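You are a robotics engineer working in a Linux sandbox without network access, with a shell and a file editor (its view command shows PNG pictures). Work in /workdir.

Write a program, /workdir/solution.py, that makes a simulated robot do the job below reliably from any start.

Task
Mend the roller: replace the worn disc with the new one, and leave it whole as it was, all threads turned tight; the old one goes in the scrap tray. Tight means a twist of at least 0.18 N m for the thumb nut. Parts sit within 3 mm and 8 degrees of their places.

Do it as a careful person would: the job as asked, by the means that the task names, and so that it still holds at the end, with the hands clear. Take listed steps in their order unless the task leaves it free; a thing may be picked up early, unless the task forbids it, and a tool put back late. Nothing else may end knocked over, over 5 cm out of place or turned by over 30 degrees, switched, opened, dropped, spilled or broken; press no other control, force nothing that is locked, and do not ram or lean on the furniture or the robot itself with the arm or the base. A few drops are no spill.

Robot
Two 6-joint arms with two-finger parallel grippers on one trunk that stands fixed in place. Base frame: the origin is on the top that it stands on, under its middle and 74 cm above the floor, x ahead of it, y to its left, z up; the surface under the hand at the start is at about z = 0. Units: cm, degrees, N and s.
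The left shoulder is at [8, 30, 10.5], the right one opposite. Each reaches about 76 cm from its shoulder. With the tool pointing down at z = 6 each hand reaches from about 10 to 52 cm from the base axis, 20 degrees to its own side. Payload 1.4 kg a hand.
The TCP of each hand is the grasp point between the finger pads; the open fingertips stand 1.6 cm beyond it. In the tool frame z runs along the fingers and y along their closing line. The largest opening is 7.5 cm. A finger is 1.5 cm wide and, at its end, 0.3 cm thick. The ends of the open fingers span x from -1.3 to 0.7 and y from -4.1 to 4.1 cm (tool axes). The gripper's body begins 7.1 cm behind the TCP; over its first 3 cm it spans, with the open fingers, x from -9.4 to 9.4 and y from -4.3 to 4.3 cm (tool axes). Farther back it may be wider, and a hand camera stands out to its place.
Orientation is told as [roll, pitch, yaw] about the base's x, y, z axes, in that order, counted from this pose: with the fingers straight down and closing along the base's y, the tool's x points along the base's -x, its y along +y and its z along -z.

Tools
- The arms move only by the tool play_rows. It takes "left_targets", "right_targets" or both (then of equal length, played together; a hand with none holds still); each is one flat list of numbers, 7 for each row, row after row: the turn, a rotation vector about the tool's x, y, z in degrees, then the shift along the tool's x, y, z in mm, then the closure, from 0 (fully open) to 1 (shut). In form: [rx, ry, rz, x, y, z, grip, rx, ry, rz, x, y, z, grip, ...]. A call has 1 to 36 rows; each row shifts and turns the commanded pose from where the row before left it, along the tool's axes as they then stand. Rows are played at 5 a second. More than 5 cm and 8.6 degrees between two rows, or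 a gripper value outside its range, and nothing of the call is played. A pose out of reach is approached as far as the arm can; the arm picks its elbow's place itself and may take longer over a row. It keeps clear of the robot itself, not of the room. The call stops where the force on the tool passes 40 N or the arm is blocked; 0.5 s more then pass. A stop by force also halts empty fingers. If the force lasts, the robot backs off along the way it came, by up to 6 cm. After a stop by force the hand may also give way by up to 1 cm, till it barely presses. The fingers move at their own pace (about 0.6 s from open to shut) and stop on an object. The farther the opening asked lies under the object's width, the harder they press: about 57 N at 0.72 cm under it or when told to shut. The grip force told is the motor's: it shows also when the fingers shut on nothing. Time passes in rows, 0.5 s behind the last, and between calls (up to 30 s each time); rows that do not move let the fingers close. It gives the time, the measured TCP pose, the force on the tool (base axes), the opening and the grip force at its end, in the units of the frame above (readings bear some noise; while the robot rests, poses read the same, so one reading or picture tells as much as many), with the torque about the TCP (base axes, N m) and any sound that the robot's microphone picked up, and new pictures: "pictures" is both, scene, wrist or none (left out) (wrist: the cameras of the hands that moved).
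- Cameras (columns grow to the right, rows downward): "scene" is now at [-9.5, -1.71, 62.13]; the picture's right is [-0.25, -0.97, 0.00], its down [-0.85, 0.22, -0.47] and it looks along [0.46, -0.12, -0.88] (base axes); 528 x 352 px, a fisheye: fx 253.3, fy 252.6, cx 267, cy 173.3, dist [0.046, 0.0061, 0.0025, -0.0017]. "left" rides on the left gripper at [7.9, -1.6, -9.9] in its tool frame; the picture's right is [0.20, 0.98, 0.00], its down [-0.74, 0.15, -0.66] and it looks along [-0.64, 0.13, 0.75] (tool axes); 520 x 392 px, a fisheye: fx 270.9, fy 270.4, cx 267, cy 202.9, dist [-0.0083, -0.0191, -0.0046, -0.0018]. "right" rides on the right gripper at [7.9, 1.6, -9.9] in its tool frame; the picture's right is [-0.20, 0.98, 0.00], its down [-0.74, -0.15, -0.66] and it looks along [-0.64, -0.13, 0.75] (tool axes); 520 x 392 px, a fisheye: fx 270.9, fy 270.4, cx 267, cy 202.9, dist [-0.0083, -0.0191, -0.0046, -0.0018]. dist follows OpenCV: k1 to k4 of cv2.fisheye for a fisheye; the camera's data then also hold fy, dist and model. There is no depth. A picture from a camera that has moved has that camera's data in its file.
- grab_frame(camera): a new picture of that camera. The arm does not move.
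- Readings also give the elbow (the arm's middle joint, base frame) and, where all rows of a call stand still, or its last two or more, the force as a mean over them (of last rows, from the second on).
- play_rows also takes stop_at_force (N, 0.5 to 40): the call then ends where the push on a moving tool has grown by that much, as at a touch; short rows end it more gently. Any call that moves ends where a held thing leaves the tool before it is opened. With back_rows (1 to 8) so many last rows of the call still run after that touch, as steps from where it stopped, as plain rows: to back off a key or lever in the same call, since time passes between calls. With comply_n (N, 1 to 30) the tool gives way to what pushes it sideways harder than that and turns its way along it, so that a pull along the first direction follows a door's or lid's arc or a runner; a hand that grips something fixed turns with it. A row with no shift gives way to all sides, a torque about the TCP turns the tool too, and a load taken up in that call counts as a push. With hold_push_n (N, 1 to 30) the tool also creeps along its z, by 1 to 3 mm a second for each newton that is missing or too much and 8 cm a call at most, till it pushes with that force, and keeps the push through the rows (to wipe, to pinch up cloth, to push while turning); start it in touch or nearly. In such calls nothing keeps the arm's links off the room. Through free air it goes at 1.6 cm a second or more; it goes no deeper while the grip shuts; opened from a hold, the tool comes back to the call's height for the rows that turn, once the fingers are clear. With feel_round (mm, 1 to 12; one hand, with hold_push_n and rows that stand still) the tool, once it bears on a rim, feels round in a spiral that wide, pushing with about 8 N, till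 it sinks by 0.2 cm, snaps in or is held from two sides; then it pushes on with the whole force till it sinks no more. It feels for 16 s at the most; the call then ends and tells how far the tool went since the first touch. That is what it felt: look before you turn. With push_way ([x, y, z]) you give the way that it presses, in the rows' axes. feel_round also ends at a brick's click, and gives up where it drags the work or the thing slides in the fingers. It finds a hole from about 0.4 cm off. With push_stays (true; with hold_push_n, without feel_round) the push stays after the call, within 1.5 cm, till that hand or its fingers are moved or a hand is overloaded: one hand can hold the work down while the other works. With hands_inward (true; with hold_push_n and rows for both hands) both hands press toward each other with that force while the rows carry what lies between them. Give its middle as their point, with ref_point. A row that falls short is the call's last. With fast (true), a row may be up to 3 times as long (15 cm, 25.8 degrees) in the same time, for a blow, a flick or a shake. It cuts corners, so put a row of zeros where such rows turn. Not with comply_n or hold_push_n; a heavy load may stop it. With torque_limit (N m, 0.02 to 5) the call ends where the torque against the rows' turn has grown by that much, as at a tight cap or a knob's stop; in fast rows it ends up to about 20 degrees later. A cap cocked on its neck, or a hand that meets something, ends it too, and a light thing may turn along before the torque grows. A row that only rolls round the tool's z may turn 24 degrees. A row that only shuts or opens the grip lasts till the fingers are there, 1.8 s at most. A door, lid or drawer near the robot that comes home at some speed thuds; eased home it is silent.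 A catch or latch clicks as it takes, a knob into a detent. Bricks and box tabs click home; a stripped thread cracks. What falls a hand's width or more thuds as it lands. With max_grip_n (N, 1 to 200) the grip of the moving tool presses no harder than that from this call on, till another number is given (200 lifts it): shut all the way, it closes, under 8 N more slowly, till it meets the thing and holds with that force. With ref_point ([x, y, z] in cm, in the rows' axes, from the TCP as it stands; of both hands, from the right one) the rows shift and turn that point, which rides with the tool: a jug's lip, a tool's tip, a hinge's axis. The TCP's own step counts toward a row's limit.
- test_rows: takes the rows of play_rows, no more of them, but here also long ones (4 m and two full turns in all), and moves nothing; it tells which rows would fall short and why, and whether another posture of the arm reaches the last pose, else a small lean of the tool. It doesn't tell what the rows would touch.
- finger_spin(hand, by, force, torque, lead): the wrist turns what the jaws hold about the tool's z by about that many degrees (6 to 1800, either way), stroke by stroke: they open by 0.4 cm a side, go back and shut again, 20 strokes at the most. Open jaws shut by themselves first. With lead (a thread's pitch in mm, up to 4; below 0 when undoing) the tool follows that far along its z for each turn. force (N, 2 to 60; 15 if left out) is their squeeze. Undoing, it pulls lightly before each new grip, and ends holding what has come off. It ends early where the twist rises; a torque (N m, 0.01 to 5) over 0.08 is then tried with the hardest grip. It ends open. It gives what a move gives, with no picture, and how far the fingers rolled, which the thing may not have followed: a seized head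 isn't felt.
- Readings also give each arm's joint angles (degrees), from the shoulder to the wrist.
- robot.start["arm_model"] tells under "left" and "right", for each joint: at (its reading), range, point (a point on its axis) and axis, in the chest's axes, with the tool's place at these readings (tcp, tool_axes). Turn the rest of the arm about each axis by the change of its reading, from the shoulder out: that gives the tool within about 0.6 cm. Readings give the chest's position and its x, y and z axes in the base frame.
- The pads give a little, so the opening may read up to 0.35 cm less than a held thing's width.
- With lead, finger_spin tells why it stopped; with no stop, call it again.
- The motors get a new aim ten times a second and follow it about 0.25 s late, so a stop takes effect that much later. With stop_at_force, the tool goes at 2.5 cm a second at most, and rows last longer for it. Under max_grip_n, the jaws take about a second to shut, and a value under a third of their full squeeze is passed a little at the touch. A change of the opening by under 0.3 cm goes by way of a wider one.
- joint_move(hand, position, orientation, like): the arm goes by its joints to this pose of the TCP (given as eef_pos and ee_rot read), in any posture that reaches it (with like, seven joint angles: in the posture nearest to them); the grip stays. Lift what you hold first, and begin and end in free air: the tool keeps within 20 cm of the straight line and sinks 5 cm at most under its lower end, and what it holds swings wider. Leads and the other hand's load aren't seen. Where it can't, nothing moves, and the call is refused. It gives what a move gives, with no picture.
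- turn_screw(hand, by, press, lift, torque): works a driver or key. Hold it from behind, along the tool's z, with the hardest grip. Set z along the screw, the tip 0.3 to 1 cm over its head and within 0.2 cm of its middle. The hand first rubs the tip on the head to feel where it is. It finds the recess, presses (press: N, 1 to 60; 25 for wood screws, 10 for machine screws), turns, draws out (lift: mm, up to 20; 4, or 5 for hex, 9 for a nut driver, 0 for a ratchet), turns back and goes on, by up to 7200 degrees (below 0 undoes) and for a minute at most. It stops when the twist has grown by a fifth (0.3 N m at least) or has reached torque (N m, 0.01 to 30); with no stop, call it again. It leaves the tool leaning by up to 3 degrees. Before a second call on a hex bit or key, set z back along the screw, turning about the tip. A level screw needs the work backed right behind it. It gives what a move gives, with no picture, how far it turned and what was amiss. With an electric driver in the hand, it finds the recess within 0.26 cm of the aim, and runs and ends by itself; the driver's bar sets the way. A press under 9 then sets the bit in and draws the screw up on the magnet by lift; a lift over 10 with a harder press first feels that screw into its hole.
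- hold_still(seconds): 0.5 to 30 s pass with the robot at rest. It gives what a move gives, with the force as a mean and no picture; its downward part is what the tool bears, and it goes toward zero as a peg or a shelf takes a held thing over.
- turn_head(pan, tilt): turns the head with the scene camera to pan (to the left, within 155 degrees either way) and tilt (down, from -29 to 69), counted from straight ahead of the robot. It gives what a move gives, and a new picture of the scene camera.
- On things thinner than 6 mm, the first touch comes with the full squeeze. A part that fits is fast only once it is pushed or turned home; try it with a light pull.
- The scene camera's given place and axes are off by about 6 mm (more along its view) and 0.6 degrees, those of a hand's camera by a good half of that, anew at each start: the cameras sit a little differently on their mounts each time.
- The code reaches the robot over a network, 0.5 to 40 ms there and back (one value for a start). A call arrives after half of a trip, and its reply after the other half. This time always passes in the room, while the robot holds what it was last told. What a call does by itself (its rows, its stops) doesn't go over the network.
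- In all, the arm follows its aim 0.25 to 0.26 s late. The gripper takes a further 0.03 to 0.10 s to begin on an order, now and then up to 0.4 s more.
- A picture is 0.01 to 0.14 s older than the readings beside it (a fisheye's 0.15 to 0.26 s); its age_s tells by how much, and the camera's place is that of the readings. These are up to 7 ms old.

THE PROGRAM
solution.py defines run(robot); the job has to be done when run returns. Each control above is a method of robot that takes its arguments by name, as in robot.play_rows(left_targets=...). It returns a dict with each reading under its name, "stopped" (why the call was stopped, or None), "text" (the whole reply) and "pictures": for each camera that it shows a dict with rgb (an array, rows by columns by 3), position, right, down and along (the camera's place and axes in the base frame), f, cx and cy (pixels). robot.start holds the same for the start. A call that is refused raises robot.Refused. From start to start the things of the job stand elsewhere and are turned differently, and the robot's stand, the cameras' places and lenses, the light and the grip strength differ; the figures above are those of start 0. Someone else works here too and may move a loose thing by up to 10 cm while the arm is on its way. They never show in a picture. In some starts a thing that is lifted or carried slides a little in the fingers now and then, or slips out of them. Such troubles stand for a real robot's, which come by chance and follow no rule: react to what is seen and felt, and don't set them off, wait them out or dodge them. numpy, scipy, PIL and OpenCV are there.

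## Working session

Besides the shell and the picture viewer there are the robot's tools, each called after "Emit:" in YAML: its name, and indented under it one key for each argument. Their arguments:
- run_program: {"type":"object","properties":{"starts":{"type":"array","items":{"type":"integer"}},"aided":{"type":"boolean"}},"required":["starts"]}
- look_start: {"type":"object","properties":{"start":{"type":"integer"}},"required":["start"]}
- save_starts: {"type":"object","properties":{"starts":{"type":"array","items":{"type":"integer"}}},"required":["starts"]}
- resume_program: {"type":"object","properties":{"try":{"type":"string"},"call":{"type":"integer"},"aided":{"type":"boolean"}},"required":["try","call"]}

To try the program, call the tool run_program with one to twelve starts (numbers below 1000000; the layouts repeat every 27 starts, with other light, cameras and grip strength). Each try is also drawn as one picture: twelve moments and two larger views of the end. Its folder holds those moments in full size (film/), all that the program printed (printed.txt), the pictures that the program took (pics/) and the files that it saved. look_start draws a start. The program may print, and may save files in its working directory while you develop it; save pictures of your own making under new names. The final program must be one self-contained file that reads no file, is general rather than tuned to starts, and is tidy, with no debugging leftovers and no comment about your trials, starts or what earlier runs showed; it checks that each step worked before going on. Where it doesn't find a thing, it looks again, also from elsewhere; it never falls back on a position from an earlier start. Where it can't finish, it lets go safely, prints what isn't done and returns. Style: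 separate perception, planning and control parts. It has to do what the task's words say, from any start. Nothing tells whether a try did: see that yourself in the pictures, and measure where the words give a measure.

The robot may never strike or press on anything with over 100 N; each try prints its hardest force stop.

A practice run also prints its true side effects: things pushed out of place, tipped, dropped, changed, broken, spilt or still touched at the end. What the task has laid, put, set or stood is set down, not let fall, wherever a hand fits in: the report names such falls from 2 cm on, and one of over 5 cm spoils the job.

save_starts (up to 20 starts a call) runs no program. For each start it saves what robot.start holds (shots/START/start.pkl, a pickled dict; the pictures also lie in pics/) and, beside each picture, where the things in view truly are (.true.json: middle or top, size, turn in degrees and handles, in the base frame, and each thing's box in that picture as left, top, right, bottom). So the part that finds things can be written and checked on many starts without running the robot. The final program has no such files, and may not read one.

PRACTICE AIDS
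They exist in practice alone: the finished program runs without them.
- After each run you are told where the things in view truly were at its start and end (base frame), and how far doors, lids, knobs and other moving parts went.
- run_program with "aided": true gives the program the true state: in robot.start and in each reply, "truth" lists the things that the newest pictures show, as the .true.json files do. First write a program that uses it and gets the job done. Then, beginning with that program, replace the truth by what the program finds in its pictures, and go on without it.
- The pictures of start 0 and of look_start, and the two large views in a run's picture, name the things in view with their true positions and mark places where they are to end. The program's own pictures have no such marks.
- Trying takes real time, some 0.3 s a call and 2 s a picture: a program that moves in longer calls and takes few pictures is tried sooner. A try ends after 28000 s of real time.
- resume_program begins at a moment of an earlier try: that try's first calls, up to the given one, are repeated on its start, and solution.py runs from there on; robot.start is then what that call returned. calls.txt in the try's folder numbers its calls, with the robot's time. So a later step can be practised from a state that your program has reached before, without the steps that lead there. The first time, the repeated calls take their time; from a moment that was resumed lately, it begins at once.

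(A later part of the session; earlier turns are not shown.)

View /workdir/runs/025_start72/film.png

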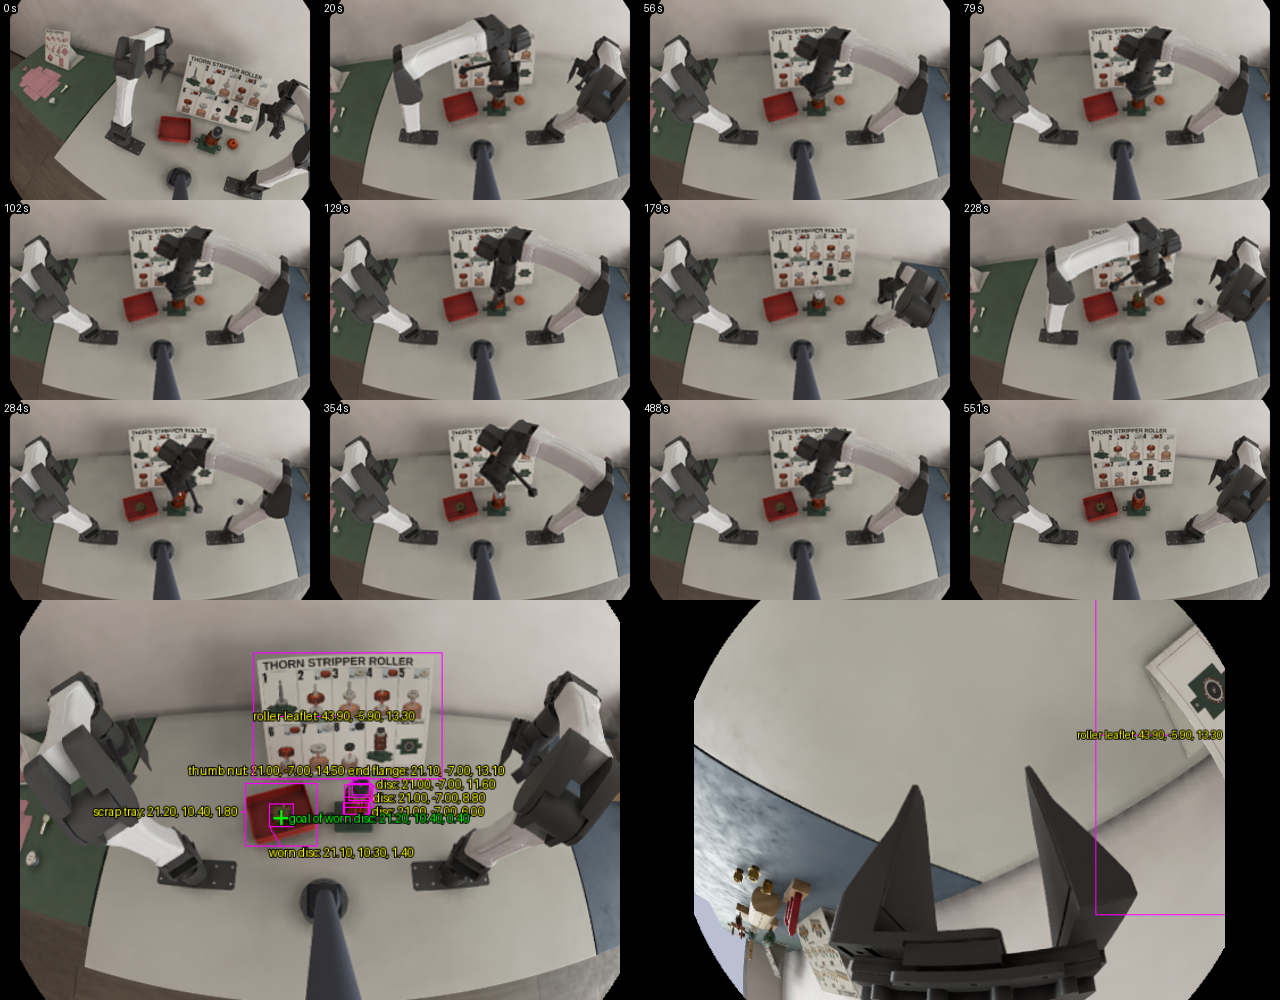

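```bash
cd /workdir && cp solution.py solution_025.py && cat src/a_geom.py src/b_shapes.py src/c_percep.py | grep -v '#DEV'
```

```text
"""Mend the roller: take off nut, flange and worn disc, fit the new disc, close it up again.

Lengths are in cm. A pose is a 4 x 4 matrix in the base frame; a twist is a shift and a
rotation vector (radians) about a named point. The roller's stand is the landmark: each hand
camera is located against it, which calibrates the arm that carries the camera.
"""
from contextlib import suppress
from copy import copy
from dataclasses import dataclass
from functools import partial

import cv2
import numpy as np
from scipy.spatial.distance import cdist
from scipy.spatial.transform import Rotation


class Trouble(Exception):
    """A step that could not be done."""


class Blocked(Trouble):
    """An arm has no free way to where it should go."""


class Slip(Trouble):
    """A part is not in the fingers where it should be."""


# ======================================================================================
# Geometry
# ======================================================================================

DEG = np.pi / 180
UP = np.array([0.0, 0.0, 1.0])
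TOOL_DOWN = np.diag([-1.0, 1.0, -1.0])


def pose(position=(0, 0, 0), axes=np.eye(3)):
    result = np.eye(4)
    result[:3, :3], result[:3, 3] = axes, position
    return result


def inverse(frame):
    return pose(-frame[:3, :3].T @ frame[:3, 3], frame[:3, :3].T)


def transform(frame, points):
    return np.asarray(points, float) @ frame[:3, :3].T + frame[:3, 3]


def turn(vector):
    return cv2.Rodrigues(np.asarray(vector, float))[0]


def turn_of(axes):
    return Rotation.from_matrix(axes).as_rotvec()


def euler(roll, pitch, yaw):
    return Rotation.from_euler("xyz", [roll, pitch, yaw], degrees=True).as_matrix()


def upright(xy, z=0.0, yaw=0.0):
    return pose([xy[0], xy[1], z], turn(UP * yaw * DEG))


def shifted(frame, shift):
    return pose(shift) @ frame


def turned(frame, vector, centre):
    axes = turn(vector)
    return pose(centre - axes @ centre, axes) @ frame


def twisted(frame, twist):
    """The frame after a twist about its own origin."""
    return pose(frame[:3, 3] + twist[:3], turn(twist[3:]) @ frame[:3, :3])


def twist_between(first, second):
    return np.r_[second[:3, 3] - first[:3, 3], turn_of(second[:3, :3] @ first[:3, :3].T)]


def bearing(vector):
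    return np.arctan2(vector[1], vector[0]) / DEG


def heading(yaw):
    return np.array([np.cos(yaw * DEG), np.sin(yaw * DEG), 0.0])


def wrap(angle, period=360):
    return (angle + period / 2) % period - period / 2


def tilt_of(frame):
    return np.arccos(np.clip(frame[2, 2], -1, 1)) / DEG


def is_upright(frame):
    return tilt_of(frame) < 10


def length(vector):
    return np.linalg.norm(vector, axis=-1)


def spread(xy, z, tilt, yaw):
    """Covariance of a twist from its standard deviations in cm and degrees."""
    return np.diag(np.square([xy, xy, z, tilt * DEG, tilt * DEG, yaw * DEG]))


def first_good(candidates, rate, enough):
    """The first candidate that rates well enough, else the best one; and its rating."""
    best = None, -np.inf
    for candidate in candidates:
        rating = rate(candidate)
        if rating >= enough:
            return candidate, rating
        if rating > best[1]:
            best = candidate, rating
    return best


def better(*rated):
    return max(rated, key=lambda candidate_and_rating: candidate_and_rating[1])


# ======================================================================================
# Shapes: each is a list of convex solids, given as (colour, corner points)
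# ======================================================================================

BACKDROP, GREEN, ORANGE, DARK, RED, METAL, SHINE, WHITE, UNSURE = range(9)

DISC_SEAT, FLANGE_SEAT, NUT_SEAT, STUD_TOP = 10.6, 12.6, 13.6, 15.0
TRAY_HALF, TRAY_FLOOR, TRAY_RIM = (7.5, 6.0), 0.4, 3.5
PLATE_HALF, PLATE_TOP = (3.97, 4.47), 1.2
LEAFLET_HALF_WIDTH = 21
NUT_COLLAR = 0.6


def lathe(*profile, sides=40):
    """Corner points of a body of revolution from (radius, height) pairs."""
    angle = np.arange(sides) * 2 * np.pi / sides
    return np.vstack([np.c_[r * np.cos(angle), r * np.sin(angle), np.full(sides, z)]
                      for r, z in profile])


def cylinder(radius, low, high, sides=40):
    return lathe((radius, low), (radius, high), sides=sides)


def box(half_x, half_y, low, high):
    return np.array([[x, y, z] for x in (-half_x, half_x) for y in (-half_y, half_y)
                     for z in (low, high)])


def placed(shape, frame):
    return [(colour, transform(frame, points)) for colour, points in shape]


def disc_shape():
    spoke = lathe((0.275, 1.5), (0.19, 2.79), sides=10)[:, [2, 0, 1]]
    return [(ORANGE, cylinder(1.66, 0, 2))] + [
        (ORANGE, transform(upright((0, 0), z, yaw), spoke))
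        for yaw in range(10, 360, 20) for z in (0.35, 1.0, 1.65)]


def stand_shape():
    """The stand with the two lower discs and their spacers, which stay on."""
    (x, y), top, bevel = PLATE_HALF, PLATE_TOP, 0.19
    plate = np.vstack([box(x, y - bevel, bevel, top - bevel), box(x - bevel, y, bevel, top - bevel),
                       box(x - bevel, y - bevel, 0, top)])
    shape = [(GREEN, plate), (GREEN, box(1.16, 6.68, 0, 0.48)),
             (GREEN, lathe((2.49, top), (2.2, 4.18))), (WHITE, cylinder(2.18, 4.18, 5))]
    shape += [(WHITE, cylinder(0.45, 0.48, 0.79, 16) + [0, y, 0]) for y in (-5.73, 5.73)]
    for z in (5.0, 7.8):
        shape += placed(disc_shape() + [(WHITE, cylinder(1.55, 2, 2.8))], pose(UP * z))
    return shape


def finger_shape(opening):
    """Both fingers in the tool frame."""
    tip = [[0.7, 0, 1.42], [0.7, 0.28, 1.42], [-0.46, 0, 1.4], [-0.46, 0.28, 1.4]]
    waist = [[0.7, 0.1, -0.9], [0.7, 0.76, -1.22], [-2.68, 0.1, -0.9]]
    root = [[0.7, 2.53, -5.47], [-5.72, 0.25, -4.9], [1.0, 0.3, -6.2], [0.7, 2.53, -6.2],
            [-6.0, 0.3, -7.0]]
    return [(DARK, (np.array(points) + [0, opening / 2, 0]) * [1, side, 1])
            for side in (-1, 1) for points in (tip + waist, waist + root)]


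@dataclass(eq=False)
class Part:
    """A round part; its own frame has its origin in the middle of its underside."""
    name: str
    radius: float
    height: float
    seat: float        # height of its underside on the roller
    tip_height: float  # how far above its underside the fingertips end when they hold it
    shape: list

    @property
    def opening(self):
        """How wide the fingers are when they pass round it."""
        return min(2 * self.radius + 2, 7.5)

    def middle(self, frame):
        return transform(frame, UP * self.height / 2)

    def clearance(self, tilt):
        """How high its middle is above what it rests on, when its axis is tilted."""
        return self.radius * abs(np.sin(tilt * DEG)) + self.height / 2 * abs(np.cos(tilt * DEG))

    def bottom(self, frame):
        return self.middle(frame)[2] - self.clearance(tilt_of(frame))


def vague(part):
    """A shape that stands for a part whose outline is not to be relied on."""
    return [(UNSURE, cylinder(part.radius + 0.2, -0.2, part.height + 0.1))]


NUT = Part("thumb nut", 1.72, 1.8, NUT_SEAT, 0.45,
           [(DARK, cylinder(1.0, 0, NUT_COLLAR)), (DARK, cylinder(1.74, NUT_COLLAR, 1.8))])
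FLANGE = Part("end flange", 2.2, 1.0, FLANGE_SEAT, 0.25,
              [(METAL, cylinder(2.2, 0, 1)), (SHINE, cylinder(2.2, 1, 1))])
WORN_DISC = Part("worn disc", 2.8, 2.0, DISC_SEAT, 0.7, [(UNSURE, cylinder(2.9, 0, 2))])
NEW_DISC = Part("new disc", 2.8, 2.0, DISC_SEAT, 0.5, disc_shape())
STAND = stand_shape()
TRAY = [(RED, np.vstack([cylinder(0.8, 0, TRAY_RIM, 16) + corner
                         for corner in box(TRAY_HALF[0] - 0.8, TRAY_HALF[1] - 0.8, 0, 0)]))]
LEAFLET = [(UNSURE, np.array([[x, side * (LEAFLET_HALF_WIDTH + 1), z] for side in (-1, 1)
                              for x, z in ((0.5, 0), (13.5, 26.5), (19.5, 0))]))]


# ======================================================================================
# Perception
# ======================================================================================

SUBPIXELS = 3
EDGE_NOISE = 0.6  # px; generous, as neighbouring edge points err alike
COLOUR_CODE = np.vstack([np.zeros(4), np.eye(4), np.zeros((4, 4))])
COLOUR_CODE[DARK] = -0.5, -0.5, 1, -0.5  # dark, and of no colour


class Picture:
    """A fisheye picture with its camera's pose and a map of each colour of interest."""

    def __init__(self, data):
        self.rgb = np.asarray(data["rgb"])
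        self.focal = np.array([data["f"], data.get("fy", data["f"])])
        self.centre = np.array([data["cx"], data["cy"]])
        self.lens = np.r_[np.asarray(data["dist"])[::-1], 1.0]
        axes = np.array([data["right"], data["down"], data["along"]]).T
        self.camera = pose(data["position"], Rotation.from_matrix(axes).as_matrix())
        self.located = False  # whether the camera's pose has been checked against the landmark
        self.smooth = cv2.GaussianBlur(self.rgb.astype(np.float32), (0, 0), 0.6)
        rows, columns = np.indices(self.rgb.shape[:2])
        off_centre = np.hypot(rows - rows.mean(), columns - columns.mean())
        vignette = (self.smooth.max(2) < 20) & (off_centre > 0.46 * columns.shape[1])
        self.blind = cv2.dilate(vignette.astype(np.uint8), np.ones((7, 7))) > 0
        self.colours = self._colour_maps()

    def _colour_maps(self):
        """How green, orange, dark and red each pixel is, the pale surroundings being white."""
        grey = self.smooth.mean(2)
        pale = (grey >= np.percentile(grey, 60)) & (grey <= np.percentile(grey, 90))
        self.balanced = self.smooth / np.median(self.smooth[pale], axis=0)
        r, g, b = np.moveaxis(self.balanced, 2, 0)
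        green = ((g - r) / (g + r + 0.1) - 0.03) / 0.08
        warm = np.clip(((r - g) / (r + g + 0.1) - 0.08) / 0.17, 0, 1)
        dark = 1.6 * np.log(0.78 / (self.balanced.mean(2) + 0.03))
        red = warm * np.clip((0.16 - (g - b) / (np.abs(r - b) + 0.02)) / 0.08, 0, 1)
        return np.clip(np.dstack([green, warm, dark, red]), 0, [1, 1, 3, 1]).astype(np.float32)

    def project(self, points):
        local = transform(inverse(self.camera), points)
        radial = length(local[..., :2]) + 1e-12
        angle = np.arctan2(radial, local[..., 2])
        bent = angle * np.polyval(self.lens, np.minimum(angle, 1.3) ** 2)
        return local[..., :2] * (bent / radial)[..., None] * self.focal + self.centre

    def rays(self, pixels):
        flat = (np.asarray(pixels, float) - self.centre) / self.focal
        angle = bent = length(flat) + 1e-12
        for _ in range(10):
            angle = bent / np.polyval(self.lens, angle ** 2)
        local = np.concatenate([flat * (np.sin(angle) / bent)[..., None],
                                np.cos(angle)[..., None]], axis=-1)
        return local @ self.camera[:3, :3].T

    def in_line_with(self, point, height):
        """The point at some height that is seen in the same place as the given one."""
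        view = point - self.camera[:3, 3]
        return point + view * (height - point[2]) / view[2]

    def sees(self, pixels, margin=4):
        size = np.array(self.blind.shape[::-1])
        inside = ((pixels > margin) & (pixels < size - 1 - margin)).all(-1)
        return inside & ~lookup(self.blind, pixels)

    def cover(self, shape, margin):
        """Disregard what lies within margin pixels of a shape."""
        covered = (Drawing(self, shape).colours() != BACKDROP).astype(np.uint8)
        self.blind = self.blind | (cv2.dilate(covered, np.ones((2 * margin + 1,) * 2)) > 0)


def lookup(image, pixels):
    index = np.round(pixels).astype(int)
    return image[np.clip(index[..., 1], 0, image.shape[0] - 1),
                 np.clip(index[..., 0], 0, image.shape[1] - 1)]


@dataclass
class Outline:
    """Points on the visible borders between solids of unlike colour."""
    points: np.ndarray
    pixels: np.ndarray
    normals: np.ndarray
    inner: np.ndarray
    outer: np.ndarray


class Drawing:
    """A shape as a picture's camera would see it."""

    def __init__(self, picture, shape):
        self.picture = picture
        self.colour_of = np.array([BACKDROP] + [colour for colour, _ in shape])
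        self.solids = np.zeros(np.multiply(picture.blind.shape, SUBPIXELS), np.uint16)
        corners = np.vstack([points for _, points in shape])
        first = np.cumsum([0] + [len(points) for _, points in shape])
        local = transform(inverse(picture.camera), corners)
        flat = (local[:, :2] / np.maximum(local[:, 2:], 0.1)).astype(np.float32)
        pixels = picture.project(corners)
        samples = [np.zeros((0, 7))]
        # Of stacked solids, those nearer to the camera's height hide the others.
        height_gap = [abs(points[:, 2].mean() - picture.camera[2, 3]) for _, points in shape]
        for i in np.argsort(height_gap, kind="stable")[::-1]:
            if local[first[i]:first[i + 1], 2].min() < 0.1:
                continue
            hull = first[i] + cv2.convexHull(flat[first[i]:first[i + 1]], returnPoints=False)[:, 0]
            hull = np.append(hull, hull[0])
            run = np.append(0, np.cumsum(length(np.diff(pixels[hull], axis=0))))
            sides = np.diff(corners[hull], axis=0)
            along = np.interp(np.arange(0.5, run[-1], 2.0), run, np.arange(len(hull)))
            side = along.astype(int)
            points = corners[hull[side]] + (along - side)[:, None] * sides[side]
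            samples.append(np.column_stack([points, sides[side], np.full(len(side), i + 1)]))
            polygon = pixels[hull[:-1]]
            if run[-1] > 150:  # the lens bends long sides
                order = np.argsort(np.append(np.arange(len(sides)), along))
                polygon = np.vstack([polygon, picture.project(points)])[order]
            cv2.fillPoly(self.solids, [np.round(8 * self._fine(polygon)).astype(np.int32)],
                         int(i) + 1, shift=3)
        self.samples = np.vstack(samples)

    @staticmethod
    def _fine(pixels):
        return pixels * SUBPIXELS + SUBPIXELS // 2

    def colours(self):
        return self.colour_of[self.solids[1::SUBPIXELS, 1::SUBPIXELS]]

    def outline(self, count):
        """The outline of the first count solids; the others only hide them."""
        samples = self.samples[self.samples[:, 6] <= count]
        points, solid = samples[:, :3], samples[:, 6].astype(int)
        pixels = self.picture.project(points)
        tangents = self.picture.project(points + 1e-3 * samples[:, 3:6]) - pixels
        normals = tangents[:, ::-1] * [1, -1] / (length(tangents)[:, None] + 1e-15)
        deep, near, out, far = (lookup(self.solids, self._fine(pixels + step * normals))
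                                for step in (-2, -0.5, 0.7, 2))
        inner, outer = self.colour_of[solid], self.colour_of[out]
        keep = ((near == solid) & (self.colour_of[deep] == inner) & (self.colour_of[far] == outer)
                & (inner != outer) & (inner != UNSURE) & (outer != UNSURE)
                & self.picture.sees(pixels))
        return Outline(points[keep], pixels[keep], normals[keep], inner[keep], outer[keep])


def find_edges(picture, outline, reach):
    """Distance along each normal to the picture's best matching edge, and its weight."""
    steps = np.arange(-reach - 2, reach + 2.01, 0.5)
    probes = (outline.pixels[:, None] + steps[:, None] * outline.normals[:, None])
    probes = probes.astype(np.float32)
    rgb = cv2.remap(picture.smooth, probes, None, cv2.INTER_CUBIC)
    colours = cv2.remap(picture.colours, probes, None, cv2.INTER_LINEAR)
    contrast = COLOUR_CODE[outline.inner] - COLOUR_CODE[outline.outer]
    likeness = np.einsum("nsk,nk->ns", colours, contrast)
    fitting = np.clip(likeness[:, :-8] - likeness[:, 8:], 0, 1)
    fitting[np.isin(outline.inner, (METAL, SHINE)) & ~contrast.any(1)] = 1
    slope = length(rgb[:, 2:] - rgb[:, :-2])[:, 2:-2]
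    before, here, after = slope[:, :-2], slope[:, 1:-1], slope[:, 2:]
    steps = steps[4:-4]
    score = np.sqrt(here) * fitting * (here >= before) * (here >= after)
    score *= np.exp(-0.5 * (steps / reach) ** 2)
    best = np.arange(len(score)), score.argmax(1)
    bend = np.minimum(before[best] - 2 * here[best] + after[best], -1e-6)
    offset = steps[best[1]] + 0.25 * (before[best] - after[best]) / bend
    weight = (score[best] > 0) * (fitting[best] > 0.25) * np.clip((here[best] - 3) / 25, 0, 1)
    return np.where(weight > 0, offset, 0), weight


@dataclass
class Fit:
    frame: np.ndarray
    covariance: np.ndarray  # of a twist about the frame's origin
    matched: int            # outline points that lie on an edge of the picture
    share: float            # their share of all visible outline points


def fit_shape(pictures, shape, prior, covariance, reaches, others=(), start=None):
    """Move a shape until its outline lies on the edges in the pictures."""
    frame = prior if start is None else start
    stiffness, visible = np.linalg.inv(covariance), 1
    for reach in reaches:
        rows = [np.zeros((0, 8))]
        for picture in pictures:
            outline = Drawing(picture, placed(shape, frame) + list(others)).outline(len(shape))
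            if len(outline.points):
                moves = picture.project(outline.points + 1e-4 * np.eye(3)[:, None])
                by_shift = ((moves - outline.pixels) * outline.normals).sum(2).T / 1e-4
                by_turn = np.cross(outline.points - frame[:3, 3], by_shift)
                rows.append(np.column_stack([by_shift, by_turn,
                                             *find_edges(picture, outline, reach)]))
        rows = np.vstack(rows)
        visible = max(visible, len(rows))
        slopes, offset, found = rows[:, :6], rows[:, 6], rows[:, 7]
        pull, twist = stiffness @ twist_between(frame, prior), np.zeros(6)
        for scale in reach / np.array([1, 2, 4, 4, 4]):
            weight = found / (1 + ((offset - slopes @ twist) / scale) ** 2) ** 2
            weight /= max(EDGE_NOISE, scale) ** 2
            information = stiffness + slopes.T @ (slopes * weight[:, None])
            twist = np.linalg.solve(information, slopes.T @ (weight * offset) + pull)
        frame = twisted(frame, twist)
    matched = int(((found > 0.05) & (np.abs(offset - slopes @ twist) < 0.8)).sum())
    return Fit(frame, np.linalg.inv(information), matched, matched / visible)


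def slide_onto_colours(picture, shape, frame, reach):
    """The frame, moved across the view to where the shape's colours match best."""
    drawn = Drawing(picture, placed(shape, frame)).colours()
    left, top, width, height = cv2.boundingRect(cv2.dilate(
        (drawn != BACKDROP).astype(np.uint8), np.ones((17, 17))))
    if not width:
        return frame
    score = 0
    for colour in (GREEN, ORANGE):
        stencil = (drawn == colour).astype(np.float32)
        stencil = (stencil - 0.7 * cv2.blur(stencil, (21, 21)))[top:top + height, left:left + width]
        seen = np.pad(picture.colours[..., colour - 1], reach)
        seen = seen[top:top + height + 2 * reach, left:left + width + 2 * reach]
        score = score + cv2.matchTemplate(seen, stencil, cv2.TM_CCORR)
    middle = transform(frame, np.vstack([points for _, points in shape]).mean(0))
    eye = picture.camera[:3, 3]
    ray = picture.rays(picture.project(middle) + cv2.minMaxLoc(score)[3] - reach)
    return shifted(frame, eye + ray * length(middle - eye) - middle)
```

```bash
cd /workdir && cat src/c_scene.py src/c_things.py | grep -v '#DEV'
```

```text
CELL = 0.25
TABLE = np.stack(np.meshgrid(np.arange(-10, 60, CELL), np.arange(-52, 52, CELL), [0.0],
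                             indexing="ij"), axis=-1)[:, :, 0]
WORK_AREA = (TABLE[..., 0] > 0) & (TABLE[..., 0] < 50) & (np.abs(TABLE[..., 1]) < 50)


def plan_view(picture, image, height):
    """An image laid out on the table's grid at some height; zero where it is not seen."""
    pixels = picture.project(TABLE + UP * height).astype(np.float32)
    return cv2.remap(image.astype(np.float32), pixels, None, cv2.INTER_LINEAR) * picture.sees(pixels)


def colour_view(picture, colour, height):
    return plan_view(picture, picture.colours[..., colour - 1], height)


def mean_over(view, region, extent, yaw=0.0):
    """For each cell, a plan view's mean over region(x, y), which is centred on that cell."""
    steps = np.arange(-round(extent / CELL), round(extent / CELL) + 1) * CELL
    offsets = np.stack(np.meshgrid(steps, steps, indexing="ij"), -1) @ turn(UP * yaw * DEG)[:2, :2]
    kernel = region(offsets[..., 0], offsets[..., 1]).astype(np.float32)
    return cv2.filter2D(view, -1, kernel / kernel.sum(), borderType=cv2.BORDER_CONSTANT)


def ring_mean(view, inner, outer):
    return mean_over(view, lambda x, y: (np.hypot(x, y) >= inner) & (np.hypot(x, y) <= outer), outer)


def best_cell(score):
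    cell = np.unravel_index(score.argmax(), score.shape)
    return float(score[cell]), TABLE[cell]


def best_placing(score_for_yaw, yaws):
    (score, point), yaw = max(((best_cell(score_for_yaw(yaw)), yaw) for yaw in yaws),
                              key=lambda found: found[0][0])
    return score, upright(point, 0, yaw)


def find_stand(picture, shape):
    """The stand's pose: a green plate with orange above it."""
    score, point = best_cell(ring_mean(colour_view(picture, GREEN, 1.2), 0, 4)
                             * ring_mean(colour_view(picture, ORANGE, 6.5), 0, 2))
    if score < 0.15:
        return None
    fits = [fit_shape([picture], shape, upright(point, 0, yaw), spread(2, 0.01, 0.01, 20),
                      (8, 6, 4, 3, 2, 2)) for yaw in (0, 45, 90, -45)]
    fit = max(fits, key=lambda candidate: candidate.matched)
    return fit.frame if fit.share > 0.5 else None


def fit_tray(picture, *guesses):
    """The tray's pose; the fit is free to err along the view, and is then put on the table."""
    fits = [fit_shape([picture], TRAY, guess, spread(2, 2, 0.3, 15), (20, 15, 10, 6, 4, 3, 2))
            for guess in guesses]
    fit = max(fits, key=lambda candidate: candidate.share)
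    if fit.share < 0.55 or fit.matched < 20:
        return None
    return pose(picture.in_line_with(fit.frame[:3, 3], 0), fit.frame[:3, :3])


def find_tray(picture):
    """The tray's pose: a large red rectangle, which may be partly hidden."""
    view = colour_view(picture, RED, 2) - plan_view(picture, picture.balanced.min(2) > 0.6, 2)

    def score(yaw):
        return mean_over(view, lambda x, y: (abs(x) < TRAY_HALF[0]) & (abs(y) < TRAY_HALF[1]),
                         10, yaw)

    share, frame = best_placing(score, range(0, 180, 10))
    return fit_tray(picture, frame, frame @ upright((0, 0), 0, 90)) if share > 0.3 else None


def clutter_view(picture):
    """The cells of the table's grid that are seen not to be bare."""
    return plan_view(picture, picture.colours.max(2) > 0.9, 0) > 0.5


def find_leaflet(picture):
    """The middle of the leaflet's front edge: a dark line with print behind it (+x)."""
    detail = cv2.morphologyEx(picture.balanced.min(2), cv2.MORPH_BLACKHAT, np.ones((9, 9)))
    view = plan_view(picture, np.clip(detail / 0.1 - 0.3, 0, 1), 0)

    def score(yaw):
        def band(near, far):
            return mean_over(view, lambda x, y: (x > near) & (x < far)
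                             & (np.abs(y) < LEAFLET_HALF_WIDTH), 26, yaw)
        return band(-0.5, 0.5) - 2 * band(-6, -1) + band(1, 14)

    strength, frame = best_placing(score, range(-30, 31, 2))
    return frame if strength > 0.5 else None


def likeness(picture, part):
    """How much each pixel has the part's colour."""
    r, g, b = np.moveaxis(picture.balanced, 2, 0)
    green, warm, dark, red = np.moveaxis(picture.colours.clip(0, 1), 2, 0)
    olive = np.clip(((g - b) / (g + b + 0.1) - 0.05) / 0.08, 0, 1)
    if part is NEW_DISC:
        return warm - red
    if part is WORN_DISC:
        return olive * (1 - warm) * (1 - green)
    if part is NUT:
        return dark * (1 - green) * (1 - warm) * (1 - olive)
    tint = (0.3 * r + 0.7 * b - g) / (g + 0.05)  # bare metal is less green than the bench
    metal = np.clip(tint / 0.035, -1, 1.5) * (picture.balanced.min(2) > 0.55) * (tint < 0.12)
    return metal - np.maximum(warm, olive)


def face_points(radii, height, count=72):
    return lathe(*[(radius, height) for radius in radii], sides=count).reshape(-1, count, 3)


def colour_match(picture, part, frame):
    """How much of the part's colour there is where its top or its middle would be."""
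    like = likeness(picture, part)

    def match(height):
        pixels = picture.project(transform(frame, face_points((0.9, 1.15, 1.4), height)))
        seen = picture.sees(pixels)
        return lookup(like, pixels)[seen].mean() if seen.mean() > 0.3 else 0.0

    return max(match(part.height), match(0.6 * part.height))


def bore_yaw(picture, frame):
    """Where the corners of a disc's hexagonal bore point, in the disc's frame."""
    points = face_points(np.arange(0.3, 1.1, 0.03), NEW_DISC.height)
    pixels = picture.project(transform(frame, points)).astype(np.float32)
    red = cv2.remap(picture.smooth[..., 0], pixels, None, cv2.INTER_LINEAR)
    extent = np.clip((0.92 - red / (np.median(red[-4:]) + 1)) / 0.2, 0, 1).sum(0)
    return -np.angle(np.fft.rfft(extent)[6]) / 6 / DEG


def wrong_way_up(picture, frame, expected):
    """Whether a nut's black bore shows where it would with the collar on the other side."""
    view = transform(inverse(frame), picture.camera[:3, 3])
    if abs(view[2]) < 0.5 * length(view):  # seen from the side, the outline tells
        return False
    if abs(view[2]) > 0.87 * length(view):  # seen end on, both ends look alike
        return frame[:3, 2] @ expected[:3, 2] < -0.5
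    end = NUT.height * (view[2] > 0)
    here, there = (lookup(picture.smooth, picture.project(transform(frame, face))).mean()
                   for face in (face_points((0.1, 0.25), z) for z in (end, end + NUT_COLLAR)))
    return there < 0.7 * here


def fit_part(picture, part, guess, leeway, others=()):
    """The fit of a part that is seen near a guess; leeway is (sideways, up, tilt in degrees)."""
    keyed, axis = part is NEW_DISC, guess[:3, 2]
    covariance = spread(*leeway, 0.01 + 15 * length(axis[:2]))
    covariance[3:, 3:] += keyed * np.outer(axis, axis) * (8 * DEG) ** 2
    searches = [(5, 3, 2, 2)] + [(16, 12, 8, 5, 3, 2, 2)] * (leeway[0] > 0.2)
    fits = (fit_shape([picture], part.shape, guess @ upright((0, 0), 0, yaw), covariance,
                      reaches, others)
            for reaches in searches for yaw in ((0, 7, -7) if keyed else (0,)))
    if part is WORN_DISC:  # too ragged for an outline
        return Fit(guess, covariance, 0, 1.0) if colour_match(picture, part, guess) > 0.5 else None
    fit, share = first_good(fits, lambda candidate: candidate.share, 0.75)
    colour = colour_match(picture, part, fit.frame)
    clear_outline = share > 0.6 and fit.matched > 45
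    if share < 0.5 or fit.matched < 11 or colour < (-0.3 if clear_outline else 0.2):
        return None
    if keyed:  # the bore's corners point at gaps between the spokes, which are seen more exactly
        fit.frame = fit.frame @ upright((0, 0), 0, 20 * round(bore_yaw(picture, fit.frame) / 20))
    return fit


def bore_contrast(picture):
    """For each cell, how much darker it is than a pale, even face round it."""
    pixels = picture.project(TABLE + UP * FLANGE.height).astype(np.float32)
    grey = cv2.remap(picture.balanced.mean(2), pixels, None, cv2.INTER_LINEAR)
    face = ring_mean(grey, 0.8, 1.8)
    roughness = np.sqrt(np.maximum(ring_mean(grey ** 2, 0.8, 1.8) - face ** 2, 0))
    contrast = np.maximum(face - ring_mean(grey, 0, 0.3) - 2 * roughness, 0)
    seen = ring_mean(picture.sees(pixels).astype(np.float32), 0, FLANGE.radius)
    return contrast * (face > 0.6) * (seen > 0.15)


def spot_part(picture, part, region, least):
    """The middle of the patch in a region of the table's grid that is most like a part."""
    height = 0.6 * part.height
    view = plan_view(picture, likeness(picture, part), height)
    score = (ring_mean(view, 0.5, 0.9 * part.radius)
             - np.maximum(ring_mean(view, part.radius + 0.5, part.radius + 2), 0))
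    if part is FLANGE:  # its colour is faint
        score += 2 * bore_contrast(picture)
    strength, point = best_cell(region * score)
    return point + UP * height if strength > least else None


def stances(picture, part, patch, floor):
    """The poses in which a part may rest at a patch: flat, on its rim or propped up."""
    attitudes = [(0, 0)] + [(90, yaw) for yaw in range(0, 180, 30)]
    attitudes += [(25, yaw) for yaw in range(0, 360, 60)]
    if part is NUT:  # the others are alike on both sides
        attitudes += [(tilt + 180, yaw) for tilt, yaw in attitudes]
    for tilt, yaw in attitudes:
        axes = euler(0, tilt, yaw)
        middle = picture.in_line_with(patch, PLATE_TOP + part.clearance(tilt))
        middle = picture.in_line_with(patch, floor(middle) + part.clearance(tilt))
        yield pose(middle - axes[:, 2] * part.height / 2, axes)


def find_part(picture, part, expected, patches, floor, others):
    """The pose of a part that lies as expected or at a patch; floor(point) is what bears it."""
    def rating(fit):
        if fit is None or part is NUT and wrong_way_up(picture, fit.frame, expected):
            return 0
        gap = part.bottom(fit.frame) - floor(part.middle(fit.frame))
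        propped = abs(np.sin(2 * tilt_of(fit.frame) * DEG))
        return fit.share - np.clip(abs(gap) - 0.15, 0, 0.3) - 0.15 * propped

    guesses = [guess for patch in patches if patch is not None
               for guess in stances(picture, part, patch, floor)]
    guesses = guesses + [expected] if part is WORN_DISC else [expected] + guesses
    best = None, 0
    for leeway, enough in (((0.5, 0.4, 0.5), 0.75), ((0.6, 0.6, 20), 0)):
        fits = (fit_part(picture, part, guess, leeway, others) for guess in guesses)
        best = better(best, first_good(fits, rating, 0.9 if part is NUT else 0.75))
        if best[1] > enough:
            return best[0].frame
    return None


def find_hanging(pictures, part, tip):
    """The pose of a part that hangs askew on the stud's tip or leans against it."""
    guesses = (pose(tip + aside * heading(yaw) - 0.4 * UP, turn(heading(yaw + 90) * tilt * DEG))
               for tilt, aside in ((30, 0.4), (60, 0.4), (90, 0.7), (90, 1.7))
               for yaw in range(0, 360, 30))
    fits = (fit_shape(pictures, part.shape, guess, spread(0.5, 0.3, 15, 15),
                      (16, 12, 8, 5, 3, 2, 2)) for guess in guesses)
    fit, share = first_good(fits, lambda candidate: candidate.share, 0.7)
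    return fit.frame if share > 0.58 else None
```

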